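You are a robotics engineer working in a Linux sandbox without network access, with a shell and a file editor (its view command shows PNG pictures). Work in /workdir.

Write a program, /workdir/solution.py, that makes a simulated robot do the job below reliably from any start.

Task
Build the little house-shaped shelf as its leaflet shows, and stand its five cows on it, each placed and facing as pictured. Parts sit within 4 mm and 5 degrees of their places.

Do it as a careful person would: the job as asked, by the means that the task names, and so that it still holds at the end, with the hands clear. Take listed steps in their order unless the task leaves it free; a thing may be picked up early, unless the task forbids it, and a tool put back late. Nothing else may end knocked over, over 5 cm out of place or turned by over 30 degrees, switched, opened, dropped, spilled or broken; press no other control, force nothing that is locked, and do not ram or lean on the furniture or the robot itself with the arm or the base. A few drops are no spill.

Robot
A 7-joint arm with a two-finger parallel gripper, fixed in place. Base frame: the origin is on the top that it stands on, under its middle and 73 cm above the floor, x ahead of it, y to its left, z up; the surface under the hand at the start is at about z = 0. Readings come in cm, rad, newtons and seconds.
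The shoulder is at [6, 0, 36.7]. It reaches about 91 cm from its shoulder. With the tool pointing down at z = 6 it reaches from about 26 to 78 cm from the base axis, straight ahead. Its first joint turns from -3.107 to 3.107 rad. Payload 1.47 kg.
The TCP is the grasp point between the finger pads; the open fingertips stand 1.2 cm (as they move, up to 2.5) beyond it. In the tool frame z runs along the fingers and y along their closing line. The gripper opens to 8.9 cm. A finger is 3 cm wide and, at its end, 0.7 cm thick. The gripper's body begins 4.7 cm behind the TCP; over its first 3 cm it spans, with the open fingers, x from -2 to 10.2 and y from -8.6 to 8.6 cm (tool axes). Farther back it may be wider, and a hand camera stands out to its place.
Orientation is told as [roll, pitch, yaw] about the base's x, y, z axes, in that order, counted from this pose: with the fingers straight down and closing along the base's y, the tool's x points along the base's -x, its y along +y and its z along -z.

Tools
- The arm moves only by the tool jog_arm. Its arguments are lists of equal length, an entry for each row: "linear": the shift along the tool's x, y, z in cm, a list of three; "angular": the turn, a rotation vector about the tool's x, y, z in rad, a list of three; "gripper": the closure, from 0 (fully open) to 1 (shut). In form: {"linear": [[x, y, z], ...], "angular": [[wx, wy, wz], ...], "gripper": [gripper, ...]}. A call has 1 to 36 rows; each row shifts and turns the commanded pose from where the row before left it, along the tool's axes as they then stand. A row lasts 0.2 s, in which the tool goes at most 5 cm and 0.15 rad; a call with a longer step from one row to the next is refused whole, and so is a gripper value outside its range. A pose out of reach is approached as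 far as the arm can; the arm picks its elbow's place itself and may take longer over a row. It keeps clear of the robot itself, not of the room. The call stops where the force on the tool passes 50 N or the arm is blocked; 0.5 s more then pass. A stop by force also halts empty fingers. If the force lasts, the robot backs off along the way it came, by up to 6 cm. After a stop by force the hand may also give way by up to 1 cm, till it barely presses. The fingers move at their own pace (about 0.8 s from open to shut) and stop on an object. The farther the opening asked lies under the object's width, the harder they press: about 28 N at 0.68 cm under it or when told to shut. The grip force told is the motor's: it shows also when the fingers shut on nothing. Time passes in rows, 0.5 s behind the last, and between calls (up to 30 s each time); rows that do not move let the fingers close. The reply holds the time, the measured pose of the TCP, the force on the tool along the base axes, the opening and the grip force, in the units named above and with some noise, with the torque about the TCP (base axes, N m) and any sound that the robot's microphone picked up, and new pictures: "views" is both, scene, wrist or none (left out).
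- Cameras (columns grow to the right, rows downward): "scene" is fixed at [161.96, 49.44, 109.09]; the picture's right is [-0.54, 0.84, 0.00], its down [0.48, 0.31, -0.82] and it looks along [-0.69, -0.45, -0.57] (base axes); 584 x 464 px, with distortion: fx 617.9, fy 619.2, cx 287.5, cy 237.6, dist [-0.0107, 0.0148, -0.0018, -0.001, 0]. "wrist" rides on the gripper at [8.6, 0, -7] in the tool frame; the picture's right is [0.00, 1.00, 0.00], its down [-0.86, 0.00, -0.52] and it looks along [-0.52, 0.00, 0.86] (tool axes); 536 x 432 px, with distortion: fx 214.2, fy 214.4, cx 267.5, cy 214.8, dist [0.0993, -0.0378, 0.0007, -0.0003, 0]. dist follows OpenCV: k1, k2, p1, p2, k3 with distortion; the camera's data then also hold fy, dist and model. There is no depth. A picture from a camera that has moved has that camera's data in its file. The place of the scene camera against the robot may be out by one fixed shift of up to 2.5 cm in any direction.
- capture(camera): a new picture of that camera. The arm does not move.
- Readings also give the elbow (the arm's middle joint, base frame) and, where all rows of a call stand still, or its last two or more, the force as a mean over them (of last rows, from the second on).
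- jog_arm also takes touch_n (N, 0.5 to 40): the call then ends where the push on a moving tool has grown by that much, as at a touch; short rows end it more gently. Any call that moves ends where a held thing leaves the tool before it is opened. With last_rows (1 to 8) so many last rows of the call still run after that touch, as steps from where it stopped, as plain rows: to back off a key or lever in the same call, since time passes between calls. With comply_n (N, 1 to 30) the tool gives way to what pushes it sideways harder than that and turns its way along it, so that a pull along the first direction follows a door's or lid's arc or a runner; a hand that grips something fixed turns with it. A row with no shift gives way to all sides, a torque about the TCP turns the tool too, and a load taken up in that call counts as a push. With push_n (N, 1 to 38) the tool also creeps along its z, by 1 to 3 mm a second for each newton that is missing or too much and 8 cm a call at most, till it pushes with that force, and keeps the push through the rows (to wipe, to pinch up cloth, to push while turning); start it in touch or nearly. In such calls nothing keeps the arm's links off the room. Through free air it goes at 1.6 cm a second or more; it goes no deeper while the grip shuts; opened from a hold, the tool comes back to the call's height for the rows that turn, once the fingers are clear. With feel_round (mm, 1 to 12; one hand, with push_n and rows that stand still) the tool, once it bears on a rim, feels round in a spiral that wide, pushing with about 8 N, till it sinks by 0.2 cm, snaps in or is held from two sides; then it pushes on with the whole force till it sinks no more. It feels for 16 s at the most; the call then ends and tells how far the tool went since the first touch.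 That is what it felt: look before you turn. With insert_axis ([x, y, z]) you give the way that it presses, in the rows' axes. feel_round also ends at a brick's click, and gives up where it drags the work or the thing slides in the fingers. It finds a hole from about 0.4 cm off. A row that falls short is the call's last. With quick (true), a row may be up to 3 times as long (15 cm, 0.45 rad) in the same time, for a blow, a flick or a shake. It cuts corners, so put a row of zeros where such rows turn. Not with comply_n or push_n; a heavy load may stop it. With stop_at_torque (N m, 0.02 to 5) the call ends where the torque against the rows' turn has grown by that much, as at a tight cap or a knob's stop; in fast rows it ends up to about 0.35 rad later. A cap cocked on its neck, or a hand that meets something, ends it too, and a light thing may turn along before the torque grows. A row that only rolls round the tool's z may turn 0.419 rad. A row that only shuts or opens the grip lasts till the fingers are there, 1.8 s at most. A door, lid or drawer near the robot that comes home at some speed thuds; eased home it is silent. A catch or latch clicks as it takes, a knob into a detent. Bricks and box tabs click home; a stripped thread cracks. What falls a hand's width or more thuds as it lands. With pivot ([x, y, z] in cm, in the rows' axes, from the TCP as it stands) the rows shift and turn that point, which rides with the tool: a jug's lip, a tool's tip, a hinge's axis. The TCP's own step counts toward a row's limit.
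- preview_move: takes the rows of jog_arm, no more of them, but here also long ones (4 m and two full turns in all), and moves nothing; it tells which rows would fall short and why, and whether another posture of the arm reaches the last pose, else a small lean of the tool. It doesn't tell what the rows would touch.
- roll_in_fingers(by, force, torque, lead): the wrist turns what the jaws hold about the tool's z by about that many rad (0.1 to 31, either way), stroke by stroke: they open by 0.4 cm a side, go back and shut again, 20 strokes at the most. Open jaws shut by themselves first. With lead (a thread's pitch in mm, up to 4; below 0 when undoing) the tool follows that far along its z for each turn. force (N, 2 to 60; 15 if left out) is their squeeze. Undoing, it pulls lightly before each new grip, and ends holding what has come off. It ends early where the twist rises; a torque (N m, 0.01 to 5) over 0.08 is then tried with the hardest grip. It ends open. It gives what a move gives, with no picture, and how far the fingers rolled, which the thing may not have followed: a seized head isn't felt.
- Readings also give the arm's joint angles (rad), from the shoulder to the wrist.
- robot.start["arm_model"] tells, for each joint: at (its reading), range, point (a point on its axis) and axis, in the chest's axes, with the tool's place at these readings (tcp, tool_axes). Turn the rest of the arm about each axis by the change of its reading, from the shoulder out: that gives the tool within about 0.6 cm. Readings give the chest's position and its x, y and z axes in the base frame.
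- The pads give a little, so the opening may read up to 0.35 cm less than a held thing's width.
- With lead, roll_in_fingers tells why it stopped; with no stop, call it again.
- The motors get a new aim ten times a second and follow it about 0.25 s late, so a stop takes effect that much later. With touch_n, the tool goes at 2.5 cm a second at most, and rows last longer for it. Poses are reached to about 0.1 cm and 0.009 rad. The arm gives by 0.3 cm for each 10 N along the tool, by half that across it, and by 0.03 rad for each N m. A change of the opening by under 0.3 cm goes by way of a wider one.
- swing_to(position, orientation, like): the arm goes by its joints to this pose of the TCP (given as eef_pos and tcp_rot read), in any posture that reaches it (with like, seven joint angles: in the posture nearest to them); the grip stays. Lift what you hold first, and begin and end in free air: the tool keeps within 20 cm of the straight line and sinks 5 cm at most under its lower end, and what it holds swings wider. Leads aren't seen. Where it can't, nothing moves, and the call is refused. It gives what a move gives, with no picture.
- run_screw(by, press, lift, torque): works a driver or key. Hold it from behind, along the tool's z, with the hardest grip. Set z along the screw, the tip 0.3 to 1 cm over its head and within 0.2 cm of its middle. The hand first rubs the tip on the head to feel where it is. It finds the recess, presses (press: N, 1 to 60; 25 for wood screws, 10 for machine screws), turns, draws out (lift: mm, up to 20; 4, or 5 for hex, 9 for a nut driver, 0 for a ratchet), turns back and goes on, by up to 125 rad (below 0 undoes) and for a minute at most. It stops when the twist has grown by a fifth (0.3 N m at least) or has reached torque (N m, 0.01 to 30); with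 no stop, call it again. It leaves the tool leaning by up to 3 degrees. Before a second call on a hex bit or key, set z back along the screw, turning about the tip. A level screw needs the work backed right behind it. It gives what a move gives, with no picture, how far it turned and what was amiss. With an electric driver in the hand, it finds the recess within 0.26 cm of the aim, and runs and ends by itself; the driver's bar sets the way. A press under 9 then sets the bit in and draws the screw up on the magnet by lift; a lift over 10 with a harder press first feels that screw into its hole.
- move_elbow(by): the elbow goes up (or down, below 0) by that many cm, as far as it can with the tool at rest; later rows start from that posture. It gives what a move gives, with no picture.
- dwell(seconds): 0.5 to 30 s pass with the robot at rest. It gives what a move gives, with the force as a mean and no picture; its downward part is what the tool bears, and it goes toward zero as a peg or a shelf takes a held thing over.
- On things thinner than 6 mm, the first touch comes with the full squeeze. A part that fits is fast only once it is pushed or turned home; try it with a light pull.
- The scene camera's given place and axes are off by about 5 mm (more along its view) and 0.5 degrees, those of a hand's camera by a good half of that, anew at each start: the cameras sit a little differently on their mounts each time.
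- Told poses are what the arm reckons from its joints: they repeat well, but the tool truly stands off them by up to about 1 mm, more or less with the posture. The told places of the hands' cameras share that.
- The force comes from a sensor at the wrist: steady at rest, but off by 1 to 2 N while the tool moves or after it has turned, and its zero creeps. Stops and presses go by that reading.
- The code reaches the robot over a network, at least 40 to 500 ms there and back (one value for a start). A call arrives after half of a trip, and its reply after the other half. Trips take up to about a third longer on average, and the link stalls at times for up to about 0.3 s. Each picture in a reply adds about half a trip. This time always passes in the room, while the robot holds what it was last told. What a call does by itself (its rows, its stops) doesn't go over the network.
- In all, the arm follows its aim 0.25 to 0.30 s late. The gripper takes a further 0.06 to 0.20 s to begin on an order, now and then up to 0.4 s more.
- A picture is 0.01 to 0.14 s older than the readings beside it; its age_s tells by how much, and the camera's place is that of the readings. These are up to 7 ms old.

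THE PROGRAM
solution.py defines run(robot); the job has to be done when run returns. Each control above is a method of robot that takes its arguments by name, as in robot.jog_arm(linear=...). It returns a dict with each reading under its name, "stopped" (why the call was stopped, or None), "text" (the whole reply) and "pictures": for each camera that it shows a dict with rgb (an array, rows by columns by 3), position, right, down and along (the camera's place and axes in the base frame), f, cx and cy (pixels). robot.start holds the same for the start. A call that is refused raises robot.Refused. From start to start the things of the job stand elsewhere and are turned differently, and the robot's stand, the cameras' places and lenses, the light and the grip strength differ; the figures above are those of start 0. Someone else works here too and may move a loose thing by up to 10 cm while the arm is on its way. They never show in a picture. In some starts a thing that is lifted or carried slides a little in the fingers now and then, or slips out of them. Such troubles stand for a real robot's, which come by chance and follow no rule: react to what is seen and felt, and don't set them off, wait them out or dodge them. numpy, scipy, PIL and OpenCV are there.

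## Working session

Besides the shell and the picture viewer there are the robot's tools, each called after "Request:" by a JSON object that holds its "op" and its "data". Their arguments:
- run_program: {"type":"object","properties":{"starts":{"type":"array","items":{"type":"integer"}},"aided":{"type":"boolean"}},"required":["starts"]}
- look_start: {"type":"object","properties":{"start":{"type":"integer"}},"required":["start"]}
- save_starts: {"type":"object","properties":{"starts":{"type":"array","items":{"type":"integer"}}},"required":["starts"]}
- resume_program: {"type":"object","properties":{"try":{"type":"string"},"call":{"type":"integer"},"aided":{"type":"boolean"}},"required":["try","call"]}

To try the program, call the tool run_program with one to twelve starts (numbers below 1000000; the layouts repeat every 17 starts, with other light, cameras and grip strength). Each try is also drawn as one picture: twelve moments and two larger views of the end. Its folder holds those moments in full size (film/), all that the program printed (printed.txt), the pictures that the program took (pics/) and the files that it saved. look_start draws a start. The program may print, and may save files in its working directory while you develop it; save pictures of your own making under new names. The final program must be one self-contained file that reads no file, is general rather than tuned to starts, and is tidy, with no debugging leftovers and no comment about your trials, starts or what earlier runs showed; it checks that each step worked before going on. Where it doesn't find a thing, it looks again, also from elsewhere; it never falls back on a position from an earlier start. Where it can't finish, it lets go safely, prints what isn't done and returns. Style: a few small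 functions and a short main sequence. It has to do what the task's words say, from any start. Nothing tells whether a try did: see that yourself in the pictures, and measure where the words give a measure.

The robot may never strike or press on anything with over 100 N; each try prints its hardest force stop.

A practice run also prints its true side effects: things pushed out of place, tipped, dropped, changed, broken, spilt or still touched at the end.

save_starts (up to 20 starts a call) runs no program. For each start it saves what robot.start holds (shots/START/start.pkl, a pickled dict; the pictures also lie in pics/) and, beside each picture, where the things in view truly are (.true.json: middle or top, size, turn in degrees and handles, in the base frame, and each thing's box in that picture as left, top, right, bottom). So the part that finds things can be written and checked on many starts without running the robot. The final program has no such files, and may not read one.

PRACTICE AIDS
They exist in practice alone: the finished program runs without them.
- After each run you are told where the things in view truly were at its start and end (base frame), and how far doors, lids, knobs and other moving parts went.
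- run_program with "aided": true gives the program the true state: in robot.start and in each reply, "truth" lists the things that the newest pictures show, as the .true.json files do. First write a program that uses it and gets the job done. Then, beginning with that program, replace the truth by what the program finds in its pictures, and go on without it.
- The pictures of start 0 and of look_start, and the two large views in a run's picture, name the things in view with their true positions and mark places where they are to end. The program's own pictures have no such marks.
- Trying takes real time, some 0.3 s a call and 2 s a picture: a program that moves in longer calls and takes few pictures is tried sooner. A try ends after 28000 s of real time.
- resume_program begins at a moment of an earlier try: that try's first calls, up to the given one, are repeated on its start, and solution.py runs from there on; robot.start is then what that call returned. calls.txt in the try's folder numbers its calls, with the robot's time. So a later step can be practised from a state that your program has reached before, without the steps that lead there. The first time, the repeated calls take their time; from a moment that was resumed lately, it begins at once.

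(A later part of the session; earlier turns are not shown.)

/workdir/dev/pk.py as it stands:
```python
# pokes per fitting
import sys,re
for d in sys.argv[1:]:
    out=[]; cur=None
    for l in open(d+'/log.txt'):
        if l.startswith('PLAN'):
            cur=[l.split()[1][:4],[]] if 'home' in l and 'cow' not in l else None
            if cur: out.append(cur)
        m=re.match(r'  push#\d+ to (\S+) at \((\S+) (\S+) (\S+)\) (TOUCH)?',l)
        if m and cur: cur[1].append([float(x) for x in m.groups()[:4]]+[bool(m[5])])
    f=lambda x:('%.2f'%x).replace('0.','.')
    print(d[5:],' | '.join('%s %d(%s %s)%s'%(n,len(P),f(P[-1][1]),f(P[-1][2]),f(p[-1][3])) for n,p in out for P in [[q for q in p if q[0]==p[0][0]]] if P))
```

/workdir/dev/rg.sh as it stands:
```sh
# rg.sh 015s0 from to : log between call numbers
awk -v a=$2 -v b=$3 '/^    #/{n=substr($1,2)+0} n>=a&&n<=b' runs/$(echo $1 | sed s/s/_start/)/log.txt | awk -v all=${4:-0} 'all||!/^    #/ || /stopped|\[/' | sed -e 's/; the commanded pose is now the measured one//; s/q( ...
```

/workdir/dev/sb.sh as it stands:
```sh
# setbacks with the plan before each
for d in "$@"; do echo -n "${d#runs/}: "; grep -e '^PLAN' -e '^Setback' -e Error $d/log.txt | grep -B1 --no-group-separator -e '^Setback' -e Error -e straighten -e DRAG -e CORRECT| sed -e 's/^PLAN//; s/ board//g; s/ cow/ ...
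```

Request:
{"op": "run_program", "data": {"starts": [27,28,29,30,31,32,34,18,24,26], "aided": true}}

```text
start 27: the program ran to its end; ended at 1719 s after 844 calls; force stops 0; side effects: none; picture: runs/018_start27/film.png
truly, at the start (base frame, cm): green plinth middle [39.0, -24.0, 1.1], turned 177.0 degrees; grooved side board middle [69.8, -17.1, 1.7], turned 101.0 degrees; grooved side board middle [61.0, -18.9, 1.7], turned 101.0 degrees; pointed back slat middle [22.8, -21.8, 1.3], turned -180.0 degrees; pointed back slat middle [16.1, -21.8, 1.3], turned -180.0 degrees; pointed back slat middle [9.4, -21.8, 1.3], turned -180.0 degrees; sliding shelf board middle [38.9, -4.2, 0.5], turned -81.0 degrees; slotted top board middle [72.8, -35.1, 0.5], turned -171.0 degrees; gable roof middle [5.6, -38.4, 5.6], turned 1.0 degrees; little black cow middle [29.1, -10.5, 2.4], turned -163.0 degrees; little pink cow middle [67.8, -49.4, 2.4], turned 120.0 degrees; little brown cow middle [25.5, -39.9, 2.4], turned -72.0 degrees; little white cow middle [35.4, -37.5, 2.4], turned 175.0 degrees; little yellow cow middle [55.4, -38.0, 2.4], turned 109.0 degrees; pine batten frame middle [16.1, -21.5, 0.5], turned -180.0 degrees; cow shelf leaflet middle [40.4, -55.9, 13.3], turned 179.0 degrees
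truly, at the end (base frame, cm): green plinth middle [40.3, -22.6, 1.1], turned -178.0 degrees; grooved side board middle [31.5, -22.3, 9.4], turned 2.0 degrees; grooved side board middle [49.1, -21.8, 9.4], turned -178.0 degrees; pointed back slat middle [45.6, -25.4, 9.3], turned 2.0 degrees; pointed back slat middle [35.2, -25.7, 9.3], turned 2.0 degrees; pointed back slat middle [40.4, -25.5, 9.3], turned 2.0 degrees; sliding shelf board middle [40.2, -21.5, 9.1], turned -179.0 degrees; slotted top board middle [40.3, -22.1, 16.5], turned 2.0 degrees; gable roof middle [40.3, -22.0, 22.6], turned -178.0 degrees; little black cow middle [44.2, -21.6, 4.6], turned 180.0 degrees; little pink cow middle [36.4, -21.9, 4.6], turned 4.0 degrees; little brown cow middle [44.2, -22.1, 12.0], turned -176.0 degrees; little white cow middle [36.4, -22.3, 12.0], turned 2.0 degrees; little yellow cow middle [40.1, -22.1, 19.4], turned -178.0 degrees; pine batten frame middle [65.3, -17.8, 0.5], turned -169.0 degrees; pine batten frame middle [16.1, -21.5, 0.5], turned -180.0 degrees

start 28: the program ran to its end; ended at 954 s after 385 calls; force stops 0; side effects: none; picture: runs/018_start28/film.png
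truly, at the start (base frame, cm): green plinth middle [40.2, 29.3, 1.1], turned 10.0 degrees; grooved side board middle [11.8, 28.7, 1.7], turned -95.0 degrees; grooved side board middle [20.8, 27.9, 1.7], turned -95.0 degrees; pointed back slat middle [60.8, 23.4, 1.3], turned -7.0 degrees; pointed back slat middle [67.5, 22.6, 1.3], turned -7.0 degrees; pointed back slat middle [74.1, 21.7, 1.3], turned -7.0 degrees; sliding shelf board middle [43.3, 8.4, 0.5], turned 42.0 degrees; slotted top board middle [-1.3, 28.0, 0.5], turned 90.0 degrees; gable roof middle [66.2, 45.5, 5.6], turned -3.0 degrees; little black cow middle [41.4, 42.5, 2.4], turned -63.0 degrees; little pink cow middle [26.4, 45.6, 2.4], turned -71.0 degrees; little brown cow middle [50.2, 41.0, 2.4], turned -109.0 degrees; little white cow middle [33.4, 40.8, 2.4], turned 98.0 degrees; little yellow cow middle [33.7, 47.5, 2.4], turned 24.0 degrees; cow shelf leaflet middle [39.5, 60.9, 13.3], turned 0.0 degrees; pine batten frame middle [67.4, 22.3, 0.5], turned -7.0 degrees
truly, at the end (base frame, cm): green plinth middle [39.7, 32.1, 1.1], turned 19.0 degrees; grooved side board middle [48.2, 34.6, 9.4], turned -161.0 degrees; grooved side board middle [31.9, 28.8, 9.4], turned 19.0 degrees; pointed back slat middle [60.8, 23.4, 1.3], turned -7.0 degrees; pointed back slat middle [67.5, 22.6, 1.3], turned -7.0 degrees; pointed back slat middle [74.1, 21.7, 1.3], turned -7.0 degrees; sliding shelf board middle [43.3, 8.4, 0.5], turned 42.0 degrees; slotted top board middle [42.9, 27.8, 5.9], turned -169.0 degrees; gable roof middle [66.2, 45.5, 5.6], turned -3.0 degrees; little black cow middle [36.3, 30.2, 4.6], turned 20.0 degrees; little pink cow middle [43.5, 32.7, 4.6], turned -160.0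 degrees; little brown cow middle [50.2, 41.0, 2.4], turned -109.0 degrees; little white cow middle [33.4, 40.8, 2.4], turned 98.0 degrees; little yellow cow middle [33.7, 47.5, 2.4], turned 24.0 degrees; pine batten frame middle [67.4, 22.3, 0.5], turned -7.0 degrees; pine batten frame middle [16.3, 28.1, 0.5], turned -5.0 degrees

start 29: the program ran to its end; ended at 1514 s after 789 calls; force stops 0; side effects: house roof is still touched; picture: runs/018_start29/film.png
truly, at the start (base frame, cm): green plinth middle [49.1, -31.8, 1.1], turned 179.0 degrees; grooved side board middle [81.8, -22.3, 1.7], turned 90.0 degrees; grooved side board middle [72.8, -22.3, 1.7], turned 90.0 degrees; pointed back slat middle [31.8, -23.4, 1.3], turned 164.0 degrees; pointed back slat middle [25.4, -21.6, 1.3], turned 164.0 degrees; pointed back slat middle [18.9, -19.8, 1.3], turned 164.0 degrees; sliding shelf board middle [55.5, -20.3, 0.5], turned 179.0 degrees; slotted top board middle [76.2, -40.5, 0.5], turned 154.0 degrees; gable roof middle [19.0, -53.8, 5.6], turned -84.0 degrees; little black cow middle [26.8, -42.8, 2.4], turned 89.0 degrees; little pink cow middle [60.4, -42.5, 2.4], turned 90.0 degrees; little brown cow middle [45.9, -11.7, 2.4], turned -125.0 degrees; little white cow middle [54.3, -41.6, 2.4], turned 143.0 degrees; little yellow cow middle [32.8, -37.2, 2.4], turned -77.0 degrees; starred arch middle [-1.0, -31.0, 3.2], turned -90.0 degrees; red plinth middle [-10.0, -31.0, 0.6], turned -90.0 degrees
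truly, at the end (base frame, cm): green plinth middle [48.9, -31.9, 1.1], turned 179.0 degrees; grooved side board middle [40.1, -31.3, 9.4], turned -1.0 degrees; grooved side board middle [57.7, -31.5, 9.4], turned 179.0 degrees; pointed back slat middle [54.1, -34.9, 9.3], turned -1.0 degrees; pointed back slat middle [48.9, -34.8, 9.3], turned -1.0 degrees; pointed back slat middle [43.7, -34.7, 9.3], turned -1.0 degrees; sliding shelf board middle [48.9, -31.2, 9.1], turned 180.0 degrees; slotted top board middle [48.9, -31.4, 16.5], turned 179.0 degrees; gable roof middle [19.0, -53.7, 8.6], turned -84.0 degrees; little pink cow middle [45.1, -31.4, 4.6], turned 0.0 degrees; little white cow middle [45.0, -31.2, 12.0], turned -1.0 degrees; little yellow cow middle [48.7, -31.3, 19.4], turned 180.0 degrees; starred arch middle [-1.0, -31.0, 3.2], turned -90.0 degrees; cow shelf leaflet middle [50.4, -60.0, 13.3], turned 177.0 degrees; pine batten frame middle [25.4, -21.3, 0.5], turned 164.0 degrees; red plinth middle [-10.0, -31.0, 0.6], turned -90.0 degrees

start 30: the program ran to its end; ended at 574 s after 288 calls; force stops 0; side effects: none; picture: runs/018_start30/film.png
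truly, at the start (base frame, cm): green plinth middle [41.6, -6.2, 1.1], turned -134.0 degrees; grooved side board middle [23.6, 9.0, 1.7], turned -128.0 degrees; grooved side board middle [30.6, 3.4, 1.7], turned -128.0 degrees; pointed back slat middle [52.9, -29.7, 1.3], turned -30.0 degrees; pointed back slat middle [58.7, -33.0, 1.3], turned -30.0 degrees; pointed back slat middle [64.6, -36.3, 1.3], turned -30.0 degrees; sliding shelf board middle [44.7, -19.2, 0.5], turned 56.0 degrees; slotted top board middle [40.5, 17.5, 0.5], turned -49.0 degrees; gable roof middle [78.0, -16.1, 5.6], turned 129.0 degrees; little black cow middle [63.0, 1.9, 2.4], turned -119.0 degrees; little pink cow middle [53.8, -9.4, 2.4], turned 163.0 degrees; little brown cow middle [63.3, -5.8, 2.4], turned -130.0 degrees; little white cow middle [46.7, 27.8, 2.4], turned 153.0 degrees; little yellow cow middle [55.7, 5.8, 2.4], turned 153.0 degrees; pine batten frame middle [27.0, 6.1, 0.5], turned -38.0 degrees; pine batten frame middle [58.6, -33.3, 0.5], turned -30.0 degrees
truly, at the end (base frame, cm): green plinth middle [41.5, -6.2, 1.1], turned -134.0 degrees; grooved side board middle [47.3, 0.4, 9.4], turned -134.0 degrees; grooved side board middle [35.1, -12.2, 9.4], turned 46.0 degrees; pointed back slat middle [52.9, -29.7, 1.3], turned -30.0 degrees; pointed back slat middle [58.7, -33.0, 1.3], turned -30.0 degrees; pointed back slat middle [64.6, -36.3, 1.3], turned -30.0 degrees; sliding shelf board middle [41.2, -5.9, 9.1], turned 46.0 degrees; slotted top board middle [40.5, 17.5, 0.5], turned -49.0 degrees; gable roof middle [78.0, -16.1, 5.6], turned 129.0 degrees; little black cow middle [43.9, -3.2, 4.6], turned -132.0 degrees; little pink cow middle [38.6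, -8.6, 4.6], turned 48.0 degrees; little brown cow middle [63.3, -5.8, 2.4], turned -130.0 degrees; little white cow middle [46.7, 27.8, 2.4], turned 153.0 degrees; little yellow cow middle [55.7, 5.8, 2.4], turned 153.0 degrees; pine batten frame middle [27.0, 6.1, 0.5], turned -38.0 degrees; cow shelf leaflet middle [71.0, 15.1, 13.3], turned -45.0 degrees

start 31: the program ran to its end; ended at 1036 s after 589 calls; force stops 0; side effects: none; picture: runs/018_start31/film.png
truly, at the start (base frame, cm): green plinth middle [38.8, -24.5, 1.1], turned -176.0 degrees; grooved side board middle [72.0, -20.8, 1.7], turned 76.0 degrees; grooved side board middle [63.3, -18.6, 1.7], turned 76.0 degrees; pointed back slat middle [18.6, -21.6, 1.3], turned -159.0 degrees; pointed back slat middle [12.3, -24.0, 1.3], turned -159.0 degrees; pointed back slat middle [6.0, -26.4, 1.3], turned -159.0 degrees; sliding shelf board middle [43.8, -11.8, 0.5], turned -160.0 degrees; slotted top board middle [66.3, -36.2, 0.5], turned 171.0 degrees; gable roof middle [12.2, -39.9, 5.6], turned 180.0 degrees; little black cow middle [28.0, -35.1, 2.4], turned 78.0 degrees; little pink cow middle [51.2, -39.2, 2.4], turned 98.0 degrees; little brown cow middle [29.5, -11.5, 2.4], turned 93.0 degrees; little white cow middle [37.4, -37.9, 2.4], turned 136.0 degrees; little yellow cow middle [44.2, -35.7, 2.4], turned 74.0 degrees; cow shelf leaflet middle [38.2, -56.2, 13.3], turned 180.0 degrees; pine batten frame middle [12.2, -23.7, 0.5], turned -159.0 degrees
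truly, at the end (base frame, cm): green plinth middle [38.8, -24.5, 1.1], turned -176.0 degrees; grooved side board middle [30.0, -24.6, 9.4], turned 4.0 degrees; grooved side board middle [47.6, -23.5, 9.4], turned -176.0 degrees; pointed back slat middle [44.2, -27.1, 9.3], turned 4.0 degrees; pointed back slat middle [33.8, -27.8, 9.3], turned 4.0 degrees; pointed back slat middle [39.0, -27.5, 9.3], turned 4.0 degrees; sliding shelf board middle [38.8, -24.1, 9.1], turned -177.0 degrees; slotted top board middle [38.8, -24.0, 16.5], turned 3.0 degrees; gable roof middle [38.8, -24.0, 22.6], turned 3.0 degrees; little black cow middle [42.6, -23.7, 4.6], turned -178.0 degrees; little pink cow middle [34.8, -24.1, 4.6], turned 5.0 degrees; little brown cow middle [42.7, -23.7, 12.0], turned -176.0 degrees; little white cow middle [34.8, -24.3, 12.0], turned 2.0 degrees; little yellow cow middle [38.8, -23.9, 19.4], turned -177.0 degrees; pine batten frame middle [12.2, -23.7, 0.5], turned -159.0 degrees; pine batten frame middle [67.7, -19.5, 0.5], turned 166.0 degrees

start 32: the program ran to its end; ended at 1145 s after 629 calls; force stops 0; side effects: none; picture: runs/018_start32/film.png
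truly, at the start (base frame, cm): green plinth middle [54.0, -32.4, 1.1], turned 175.0 degrees; grooved side board middle [82.3, -16.8, 1.7], turned 60.0 degrees; grooved side board middle [74.5, -12.3, 1.7], turned 60.0 degrees; pointed back slat middle [34.6, -20.9, 1.3], turned -178.0 degrees; pointed back slat middle [27.9, -21.1, 1.3], turned -178.0 degrees; pointed back slat middle [21.2, -21.3, 1.3], turned -178.0 degrees; sliding shelf board middle [57.6, -10.2, 0.5], turned 52.0 degrees; slotted top board middle [75.7, -43.5, 0.5], turned -175.0 degrees; gable roof middle [27.0, -41.8, 5.6], turned 174.0 degrees; little black cow middle [21.1, -52.1, 2.4], turned -102.0 degrees; little pink cow middle [84.1, -30.3, 2.4], turned 107.0 degrees; little brown cow middle [46.8, -45.0, 2.4], turned -26.0 degrees; little white cow middle [56.0, -44.6, 2.4], turned 97.0 degrees; little yellow cow middle [60.9, -42.4, 2.4], turned 95.0 degrees; pine batten frame middle [27.9, -20.8, 0.5], turned -178.0 degrees
truly, at the end (base frame, cm): green plinth middle [54.0, -32.3, 1.1], turned 175.0 degrees; grooved side board middle [45.3, -31.1, 9.4], turned -5.0 degrees; grooved side board middle [62.9, -32.6, 9.4], turned 175.0 degrees; pointed back slat middle [48.6, -34.9, 9.3], turned -5.0 degrees; pointed back slat middle [53.8, -35.3, 9.3], turned -5.0 degrees; pointed back slat middle [59.0, -35.7, 9.3], turned -5.0 degrees; sliding shelf board middle [54.1, -31.7, 9.1], turned -4.0 degrees; slotted top board middle [54.0, -31.8, 16.5], turned -5.0 degrees; gable roof middle [54.1, -31.8, 22.6], turned -5.0 degrees; little black cow middle [57.9, -32.1, 4.6], turned 176.0 degrees; little pink cow middle [50.1, -31.5, 4.6], turned -3.0 degrees; little brown cow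 middle [58.0, -32.0, 12.0], turned 177.0 degrees; little white cow middle [50.3, -31.5, 12.0], turned -7.0 degrees; little yellow cow middle [54.1, -31.7, 19.4], turned 175.0 degrees; pine batten frame middle [79.0, -14.4, 0.5], turned 150.0 degrees; pine batten frame middle [27.7, -20.8, 0.5], turned -178.0 degrees

start 34: the program ran to its end; ended at 1511 s after 722 calls; force stops 0; side effects: none; picture: runs/018_start34/film.png
truly, at the start (base frame, cm): green plinth middle [35.0, -32.1, 1.1], turned -176.0 degrees; grooved side board middle [65.0, -19.9, 1.7], turned 108.0 degrees; grooved side board middle [56.4, -22.6, 1.7], turned 108.0 degrees; pointed back slat middle [16.3, -21.3, 1.3], turned -157.0 degrees; pointed back slat middle [10.1, -23.9, 1.3], turned -157.0 degrees; pointed back slat middle [3.9, -26.5, 1.3], turned -157.0 degrees; sliding shelf board middle [41.1, -13.5, 0.5], turned 135.0 degrees; slotted top board middle [65.2, -46.3, 0.5], turned 46.0 degrees; gable roof middle [7.1, -43.2, 5.6], turned -170.0 degrees; little black cow middle [51.0, -39.6, 2.4], turned -162.0 degrees; little pink cow middle [50.0, -46.3, 2.4], turned 62.0 degrees; little brown cow middle [28.4, -41.9, 2.4], turned 98.0 degrees; little white cow middle [27.0, -16.3, 2.4], turned -102.0 degrees; little yellow cow middle [38.5, -41.6, 2.4], turned 15.0 degrees; pine batten frame middle [60.7, -21.1, 0.5], turned -162.0 degrees
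truly, at the end (base frame, cm): green plinth middle [34.9, -32.2, 1.1], turned -176.0 degrees; grooved side board middle [26.0, -32.2, 9.4], turned 4.0 degrees; grooved side board middle [43.6, -31.1, 9.4], turned -177.0 degrees; pointed back slat middle [35.0, -35.1, 9.3], turned 3.0 degrees; pointed back slat middle [40.2, -34.8, 9.3], turned 3.0 degrees; pointed back slat middle [29.9, -35.4, 9.3], turned 4.0 degrees; sliding shelf board middle [34.8, -31.8, 9.1], turned -178.0 degrees; slotted top board middle [34.8, -31.7, 16.5], turned -176.0 degrees; gable roof middle [34.9, -31.7, 22.6], turned 4.0 degrees; little black cow middle [38.7, -31.4, 4.6], turned -176.0 degrees; little pink cow middle [31.0, -31.9, 4.6], turned 4.0 degrees; little brown cow middle [38.9, -31.4, 12.0], turned -175.0 degrees; little white cow middle [31.1, -32.1, 12.0], turned 1.0 degrees; little yellow cow middle [34.9, -31.8, 19.4], turned -176.0 degrees; pine batten frame middle [10.0, -23.6, 0.5], turned -157.0 degrees; pine batten frame middle [60.7, -21.1, 0.5], turned -162.0 degrees

start 18: the program ran to its end; ended at 1528 s after 829 calls; force stops 0; side effects: none; picture: runs/018_start18/film.png
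truly, at the start (base frame, cm): green plinth middle [35.3, -31.2, 1.1], turned 178.0 degrees; grooved side board middle [62.3, -15.1, 1.7], turned 101.0 degrees; grooved side board middle [53.5, -16.8, 1.7], turned 101.0 degrees; pointed back slat middle [13.4, -26.2, 1.3], turned 159.0 degrees; pointed back slat middle [7.1, -23.8, 1.3], turned 159.0 degrees; pointed back slat middle [0.9, -21.4, 1.3], turned 159.0 degrees; sliding shelf board middle [33.7, -10.2, 0.5], turned 146.0 degrees; slotted top board middle [67.3, -35.2, 0.5], turned 163.0 degrees; gable roof middle [8.7, -45.4, 5.6], turned -179.0 degrees; little black cow middle [51.5, -39.6, 2.4], turned 62.0 degrees; little pink cow middle [60.2, -46.5, 2.4], turned -165.0 degrees; little brown cow middle [40.1, -22.3, 2.4], turned 7.0 degrees; little white cow middle [35.7, -44.7, 2.4], turned 109.0 degrees; little yellow cow middle [44.3, -43.5, 2.4], turned 170.0 degrees; cow shelf leaflet middle [35.1, -60.3, 13.3], turned -179.0 degrees; pine batten frame middle [7.2, -23.5, 0.5], turned 159.0 degrees
truly, at the end (base frame, cm): green plinth middle [35.3, -31.2, 1.1], turned 178.0 degrees; grooved side board middle [44.2, -31.0, 9.4], turned 178.0 degrees; grooved side board middle [26.6, -30.5, 9.4], turned -2.0 degrees; pointed back slat middle [40.5, -34.3, 9.3], turned -2.0 degrees; pointed back slat middle [30.1, -34.1, 9.3], turned -2.0 degrees; pointed back slat middle [35.2, -34.2, 9.3], turned -2.0 degrees; sliding shelf board middle [35.4, -30.8, 9.1], turned 178.0 degrees; slotted top board middle [67.3, -35.2, 0.5], turned 163.0 degrees; gable roof middle [8.7, -45.4, 5.6], turned -179.0 degrees; little black cow middle [39.4, -30.9, 4.6], turned 177.0 degrees; little pink cow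 middle [31.4, -30.6, 4.6], turned 1.0 degrees; little brown cow middle [39.3, -30.7, 12.0], turned 179.0 degrees; little white cow middle [35.7, -44.7, 2.4], turned 109.0 degrees; little yellow cow middle [44.3, -43.5, 2.4], turned 170.0 degrees; cow shelf leaflet middle [35.1, -60.3, 13.3], turned -179.0 degrees; pine batten frame middle [7.2, -23.5, 0.5], turned 159.0 degrees

start 24: the program ran to its end; ended at 1643 s after 830 calls; force stops 0; side effects: none; picture: runs/018_start24/film.png
truly, at the start (base frame, cm): green plinth middle [28.6, -31.0, 1.1], turned -94.0 degrees; grooved side board middle [26.6, -4.1, 1.7], turned 174.0 degrees; grooved side board middle [25.7, -13.1, 1.7], turned 174.0 degrees; pointed back slat middle [28.4, -49.5, 1.3], turned -106.0 degrees; pointed back slat middle [26.5, -56.0, 1.3], turned -106.0 degrees; pointed back slat middle [24.6, -62.4, 1.3], turned -106.0 degrees; sliding shelf board middle [12.7, -32.0, 0.5], turned 74.0 degrees; slotted top board middle [42.3, -6.0, 0.5], turned -94.0 degrees; gable roof middle [42.6, -60.5, 5.6], turned -89.0 degrees; little black cow middle [40.4, -32.4, 2.4], turned 36.0 degrees; little pink cow middle [40.1, -20.7, 2.4], turned 8.0 degrees; little brown cow middle [54.2, -55.2, 2.4], turned 57.0 degrees; little white cow middle [50.7, 0.5, 2.4], turned -62.0 degrees; little yellow cow middle [21.8, 8.4, 2.4], turned -170.0 degrees; pine batten frame middle [26.0, -8.6, 0.5], turned -96.0 degrees; cow shelf leaflet middle [58.1, -29.1, 13.3], turned -90.0 degrees
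truly, at the end (base frame, cm): green plinth middle [28.6, -31.1, 1.1], turned -94.0 degrees; grooved side board middle [28.8, -22.2, 9.4], turned -94.0 degrees; grooved side board middle [27.5, -39.8, 9.4], turned 86.0 degrees; pointed back slat middle [32.0, -26.1, 9.3], turned 86.0 degrees; pointed back slat middle [31.2, -36.5, 9.3], turned 86.0 degrees; pointed back slat middle [31.6, -31.3, 9.3], turned 86.0 degrees; sliding shelf board middle [28.2, -31.1, 9.1], turned -94.0 degrees; slotted top board middle [28.2, -31.0, 16.5], turned 85.0 degrees; gable roof middle [28.1, -31.0, 22.6], turned -95.0 degrees; little black cow middle [28.4, -27.1, 4.6], turned -92.0 degrees; little pink cow middle [27.9, -35.0, 4.6], turned 86.0 degrees; little brown cow middle [28.4, -27.2, 12.0], turned -96.0 degrees; little white cow middle [27.9, -35.0, 12.0], turned 88.0 degrees; little yellow cow middle [28.1, -31.1, 19.4], turned -95.0 degrees; pine batten frame middle [26.2, -55.9, 0.5], turned -106.0 degrees; pine batten frame middle [26.0, -8.6, 0.5], turned -96.0 degrees

start 26: the program ran to its end; ended at 1113 s after 612 calls; force stops 0; side effects: none; picture: runs/018_start26/film.png
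truly, at the start (base frame, cm): green plinth middle [31.1, -39.4, 1.1], turned -91.0 degrees; grooved side board middle [26.1, -7.8, 1.7], turned 180.0 degrees; grooved side board middle [26.1, -16.8, 1.7], turned 180.0 degrees; pointed back slat middle [19.9, -58.9, 1.3], turned -108.0 degrees; pointed back slat middle [17.8, -65.3, 1.3], turned -108.0 degrees; pointed back slat middle [15.7, -71.6, 1.3], turned -108.0 degrees; sliding shelf board middle [19.9, -41.5, 0.5], turned -92.0 degrees; slotted top board middle [46.6, -9.1, 0.5], turned 89.0 degrees; gable roof middle [42.9, -72.6, 5.6], turned 105.0 degrees; little black cow middle [39.8, -46.9, 2.4], turned -106.0 degrees; little pink cow middle [36.0, -24.0, 2.4], turned -162.0 degrees; little brown cow middle [38.5, -56.2, 2.4], turned -14.0 degrees; little white cow middle [44.9, -38.4, 2.4], turned 75.0 degrees; little yellow cow middle [11.4, -31.4, 2.4], turned -124.0 degrees; pine batten frame middle [25.9, -12.3, 0.5], turned -90.0 degrees; cow shelf leaflet middle [60.9, -39.5, 13.3], turned -90.0 degrees
truly, at the end (base frame, cm): green plinth middle [31.1, -39.4, 1.1], turned -91.0 degrees; grooved side board middle [30.7, -30.6, 9.4], turned -91.0 degrees; grooved side board middle [30.5, -48.2, 9.4], turned 89.0 degrees; pointed back slat middle [34.1, -34.3, 9.3], turned 90.0 degrees; pointed back slat middle [34.0, -44.7, 9.3], turned 89.0 degrees; pointed back slat middle [34.1, -39.5, 9.3], turned 89.0 degrees; sliding shelf board middle [30.7, -39.4, 9.1], turned 89.0 degrees; slotted top board middle [30.6, -39.3, 16.5], turned -91.0 degrees; gable roof middle [30.6, -39.4, 22.6], turned -91.0 degrees; little black cow middle [30.5, -35.4, 4.6], turned -89.0 degrees; little pink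 cow middle [30.5, -43.2, 4.6], turned 91.0 degrees; little brown cow middle [30.6, -35.5, 12.0], turned -89.0 degrees; little white cow middle [30.6, -43.3, 12.0], turned 88.0 degrees; little yellow cow middle [30.6, -39.5, 19.4], turned -91.0 degrees; pine batten frame middle [17.5, -65.2, 0.5], turned -108.0 degrees; pine batten frame middle [25.9, -12.3, 0.5], turned -91.0 degrees
```

```bash
cd /workdir; W=900 sh dev/sb.sh runs/018_* | grep .; python dev/pk.py runs/018_* | sed 's/([^)]*)[-.0-9]*//g'
```

```text
018_start18: #419 white:13 g2 P|!white is not where it was|#457 straighten|#468 straighten|#468 white:13 g2 P|!white is not where it was|#507 straighten|#507 white:13 g2 P|!white is not where it was|#546 straighten|#546 white:13 g2 P|!white is not where it was|#585 straighten|#585 white:13 g2 P|!white is not where it was|#613 white:13 g2 P|!white is not where it was|#651 straighten|#651 white:13 g2 P|!white is not where it was|#690 straighten|#690 white:13 g2 P|!white is not where it was|#728 straighten|#728 white:13 g2 P|!white is not where it was|#767 straighten|#767 white:13 g2 P|!white is not where it was|#795 white:13 g2 P|!white is not where it was|#822 white:13 g2 P|!white is not where it was|
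018_start24: #154 shelf:4 g1|!shelf is not where it was|#398 brown:12 g4|!part slipped out of the fingers|#440 straighten|#481 brown:12 g4|!part slipped out of the fingers|#656 yellow:10 g2|!yellow is not properly between the finger|#685 yellow:10 g2|!yellow does not go in|#736 straighten|
018_start26: #524 yellow:10 g0|#570 straighten|
018_start27: #186 black:14 g4|#212 pink:11 DRAG P|!fingers missed the pink|#237 pink:11 DRAG P|#263 pink:11 DRAG P|#287 pink:11 DRAG P|#314 pink:11 DRAG P|#622 white:13 g4|#666 straighten|#677 straighten|#677 top:3 g5|#725 straighten|#725 yellow:10 g0|#764 straighten|#764 roof:2 g0|!part slipped out of the fingers|
018_start28: #169 shelf:4 g7|!as the shelf now sits in the fingers, the|#202 shelf:4 g1|!shelf did not stay where it was put|#276 shelf:4 g310 P|!fingers met something beside the shelf|12x !hand cannot get at the black|
018_start29: #69 side:5 g497 P|!side is not properly between the fingers|#94 side:5 g500 P|!side is not properly between the fingers|#122 side:5 DRAG P|#147 side:5 g79 P|!fingers met something beside the side|#599 white:13 g4|#639 straighten|#650 straighten|#716 yellow:10 g4|#755 straighten|#755 roof:2 g0|13x !there is no free way for the hand|
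018_start30: #152 shelf:4 g1|!shelf did not stay where it was put|11x !hand cannot get at the shelf|
018_start31: #432 white:13 g4|#473 straighten|#509 yellow:10 g0|#551 straighten|
018_start32: #151 black:14 g14 P|!black is not where it was|#174 pink:11 DRAG P|#448 white:13 g4|#489 straighten|#514 top:3 g0|#562 straighten|
018_start34: #406 white:13 g4|#454 straighten|#454 top:3 DRAG P|#494 straighten|#536 yellow:10 g13 P|#582 straighten|#609 yellow:10 g0|#655 straighten|#655 roof:2 g0|!roof is not where it was|
018_start18 side 5 | side 6 | shel 1 | slat 1 | slat 2 | slat 3
018_start24 side 2 | side 1 | shel 1 | slat 2 | slat 2 | slat 1 | top 1 | roof 1
018_start26 side 2 | side 4 | shel 1 | slat 1 | slat 2 | slat 1 | top 1 | roof 1
018_start27 side 1 | side 14 | shel 2 | slat 1 | slat 1 | slat 2 | top 1 | roof 1
018_start28 side 1 | side 4 | shel 4
018_start29 side 1 | side 1 | shel 1 | slat 1 | slat 2 | slat 2 | top 1
018_start30 side 1 | side 2 | shel 1
018_start31 side 1 | side 2 | shel 2 | slat 2 | slat 1 | slat 1 | top 1 | roof 1
018_start32 side 1 | side 1 | shel 1 | slat 1 | slat 1 | slat 1 | top 1 | roof 1
018_start34 side 2 | side 4 | shel 1 | slat 1 | slat 1 | slat 1 | top 1 | roof 1
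```

```bash
cd /workdir && grep -h -B12 'verify#.*shelf' runs/018_*/log.txt | grep 'verify#.*shelf\|TRUE sliding\|push#.* to 0.00' | sed 's/sliding shelf board//; s/^ *//; s/0\.\([0-9]\)/.\1/g' | cut -c1-62 | awk '{printf "%s | ",$0} /^verify/{print ""}'; sh dev/rg.sh 018s18 419 470 | grep -v 'stock.*\(side\|black\|pink\|brown\|shelf\)\|TRUE \(side\|.* cow\)' | cut -c1-120 | head -20; rm -f v/a.png; python dev/ov.py v/a.png 018s30:$(grep -o 'verify#[0-9]* shelf' runs/018_start30/log.txt | tr -dc 0-9) 018s28:$(grep -o 'hold#1[789][0-9]' runs/018_start28/log.txt | head -1| tr -dc 0-9) 018s18:$(grep -o 'find#42[0-9]' runs/018_start18/log.txt | head -1| tr -dc 0-9)
```

```text
TRUE  (-.0 -2.6 9.1) .0 0 | push#239 to .00 at (-.007 -.140 .019)  | TRUE  (-.1 -.4 9.1) .0 0 | verify#242 shelf 4 q.66 v.07 (-.00 .03 -.02)(.0 .3 .2) | 
TRUE  (.0 -2.7 9.1) .0 0 | push#209 to .00 at (.024 -.082 -.042)  | TRUE  (.0 -.4 9.1) -1.0 0 | verify#212 shelf 4 q.79 v.07 (-.00 .01 -.01)(.0 .2 -.2) | 
TRUE  (-.1 -2.6 9.1) .0 0 | push#244 to .00 at (-.004 -.056 -.151)  | TRUE  (-.1 -.3 9.1) .0 0 | verify#247 shelf 4 q.78 v.10 (-.00 -.00 -.01)(.0 .1 -.4) | 
TRUE  (.1 -2.8 9.1) .0 0 | push#430 to .00 at (-.034 -.051 -.162)  | TRUE  (.0 -.3 9.1) -1.0 0 | verify#433 shelf 4 q.64 v.07 (-.00 -.02 .01)(-.0 -.1 -.6) | 
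push#256 to .00 at (.045 -.118 -.069)  | verify#259 shelf 4 q.04 v.39 (-.00 -.07 .00)(-.0 -.0 -.1) | 
TRUE  (-.1 -2.7 9.1) .0 0 | push#382 to .00 at (.003 -.082 .017)  | TRUE  (.0 -.4 9.1) -1.0 0 | verify#385 shelf 4 q.76 v.09 (.00 -.01 .00)(-.0 -.1 .6) | 
TRUE  (.1 -2.6 9.1) .0 0 | push#183 to .00 at (.086 -.071 -.005)  | TRUE  (-.0 -.4 9.1) .0 0 | verify#186 shelf 4 q.00 v.08 (-.00 -.04 -.02)(.0 .2 -.3) | 
push#225 to .00 at (.025 -.131 -.028)  | TRUE  (-.0 -.4 9.1) -1.0 0 | verify#228 shelf 4 q.79 v.07 (-.00 -.01 -.01)(.0 .2 -.7) | 
TRUE  (-.1 -2.8 9.1) .0 0 | push#262 to .00 at (.036 -.049 -.066)  | TRUE  (-.1 -.5 9.1) .0 0 | verify#265 shelf 4 q.75 v.07 (-.00 .00 -.01)(.0 .1 -.5) | 
push#219 to .00 at (.060 -.020 -.013)  | TRUE  (.1 -.4 9.1) -2.0 0 | verify#222 shelf 4 q.48 v.07 (.00 .03 .01)(-.0 -.1 -.8) | 
verify#419 brown 12 q0.74 v0.71 (.05 -.24 .03)(.1 .9 -.5)
PLAN#419 white cow : 13 g2 park(34 -14 2)
check#424 white  q0.23 v1.00 c0.00 (-.05 -.11 .00)(.0 .0 .3)
find#424 white  True  q0.58 v0.68 (-3.70 -6.89 -.01)(.0 -.0 69.1) 
Setback: the white cow is not where it was
stock#433 slat 7 q0.92 v0.38 (-.01 .04 -.06)(-.3 -.0 -.0)
stock#433 slat 8 q0.92 v0.47 (.00 -.41 -.01)(2.9 .1 .0)
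stock#433 slat 9 q0.91 v0.47 (.01 -.29 -.13)(2.1 .1 -.0)
TRUE slat (5.1 2.6 9.3) .0 2
find#446 white  True FALLEN q0.66 v1.00 (35.8 -44.7 2.4)(110 0 -0) [([35.7, -44.7, 2.4], 109.0, 0)]
PLAN#457 straighten
PLAN#468 straighten
PLAN#468 white cow : 13 g2 park(34 -14 2)
```

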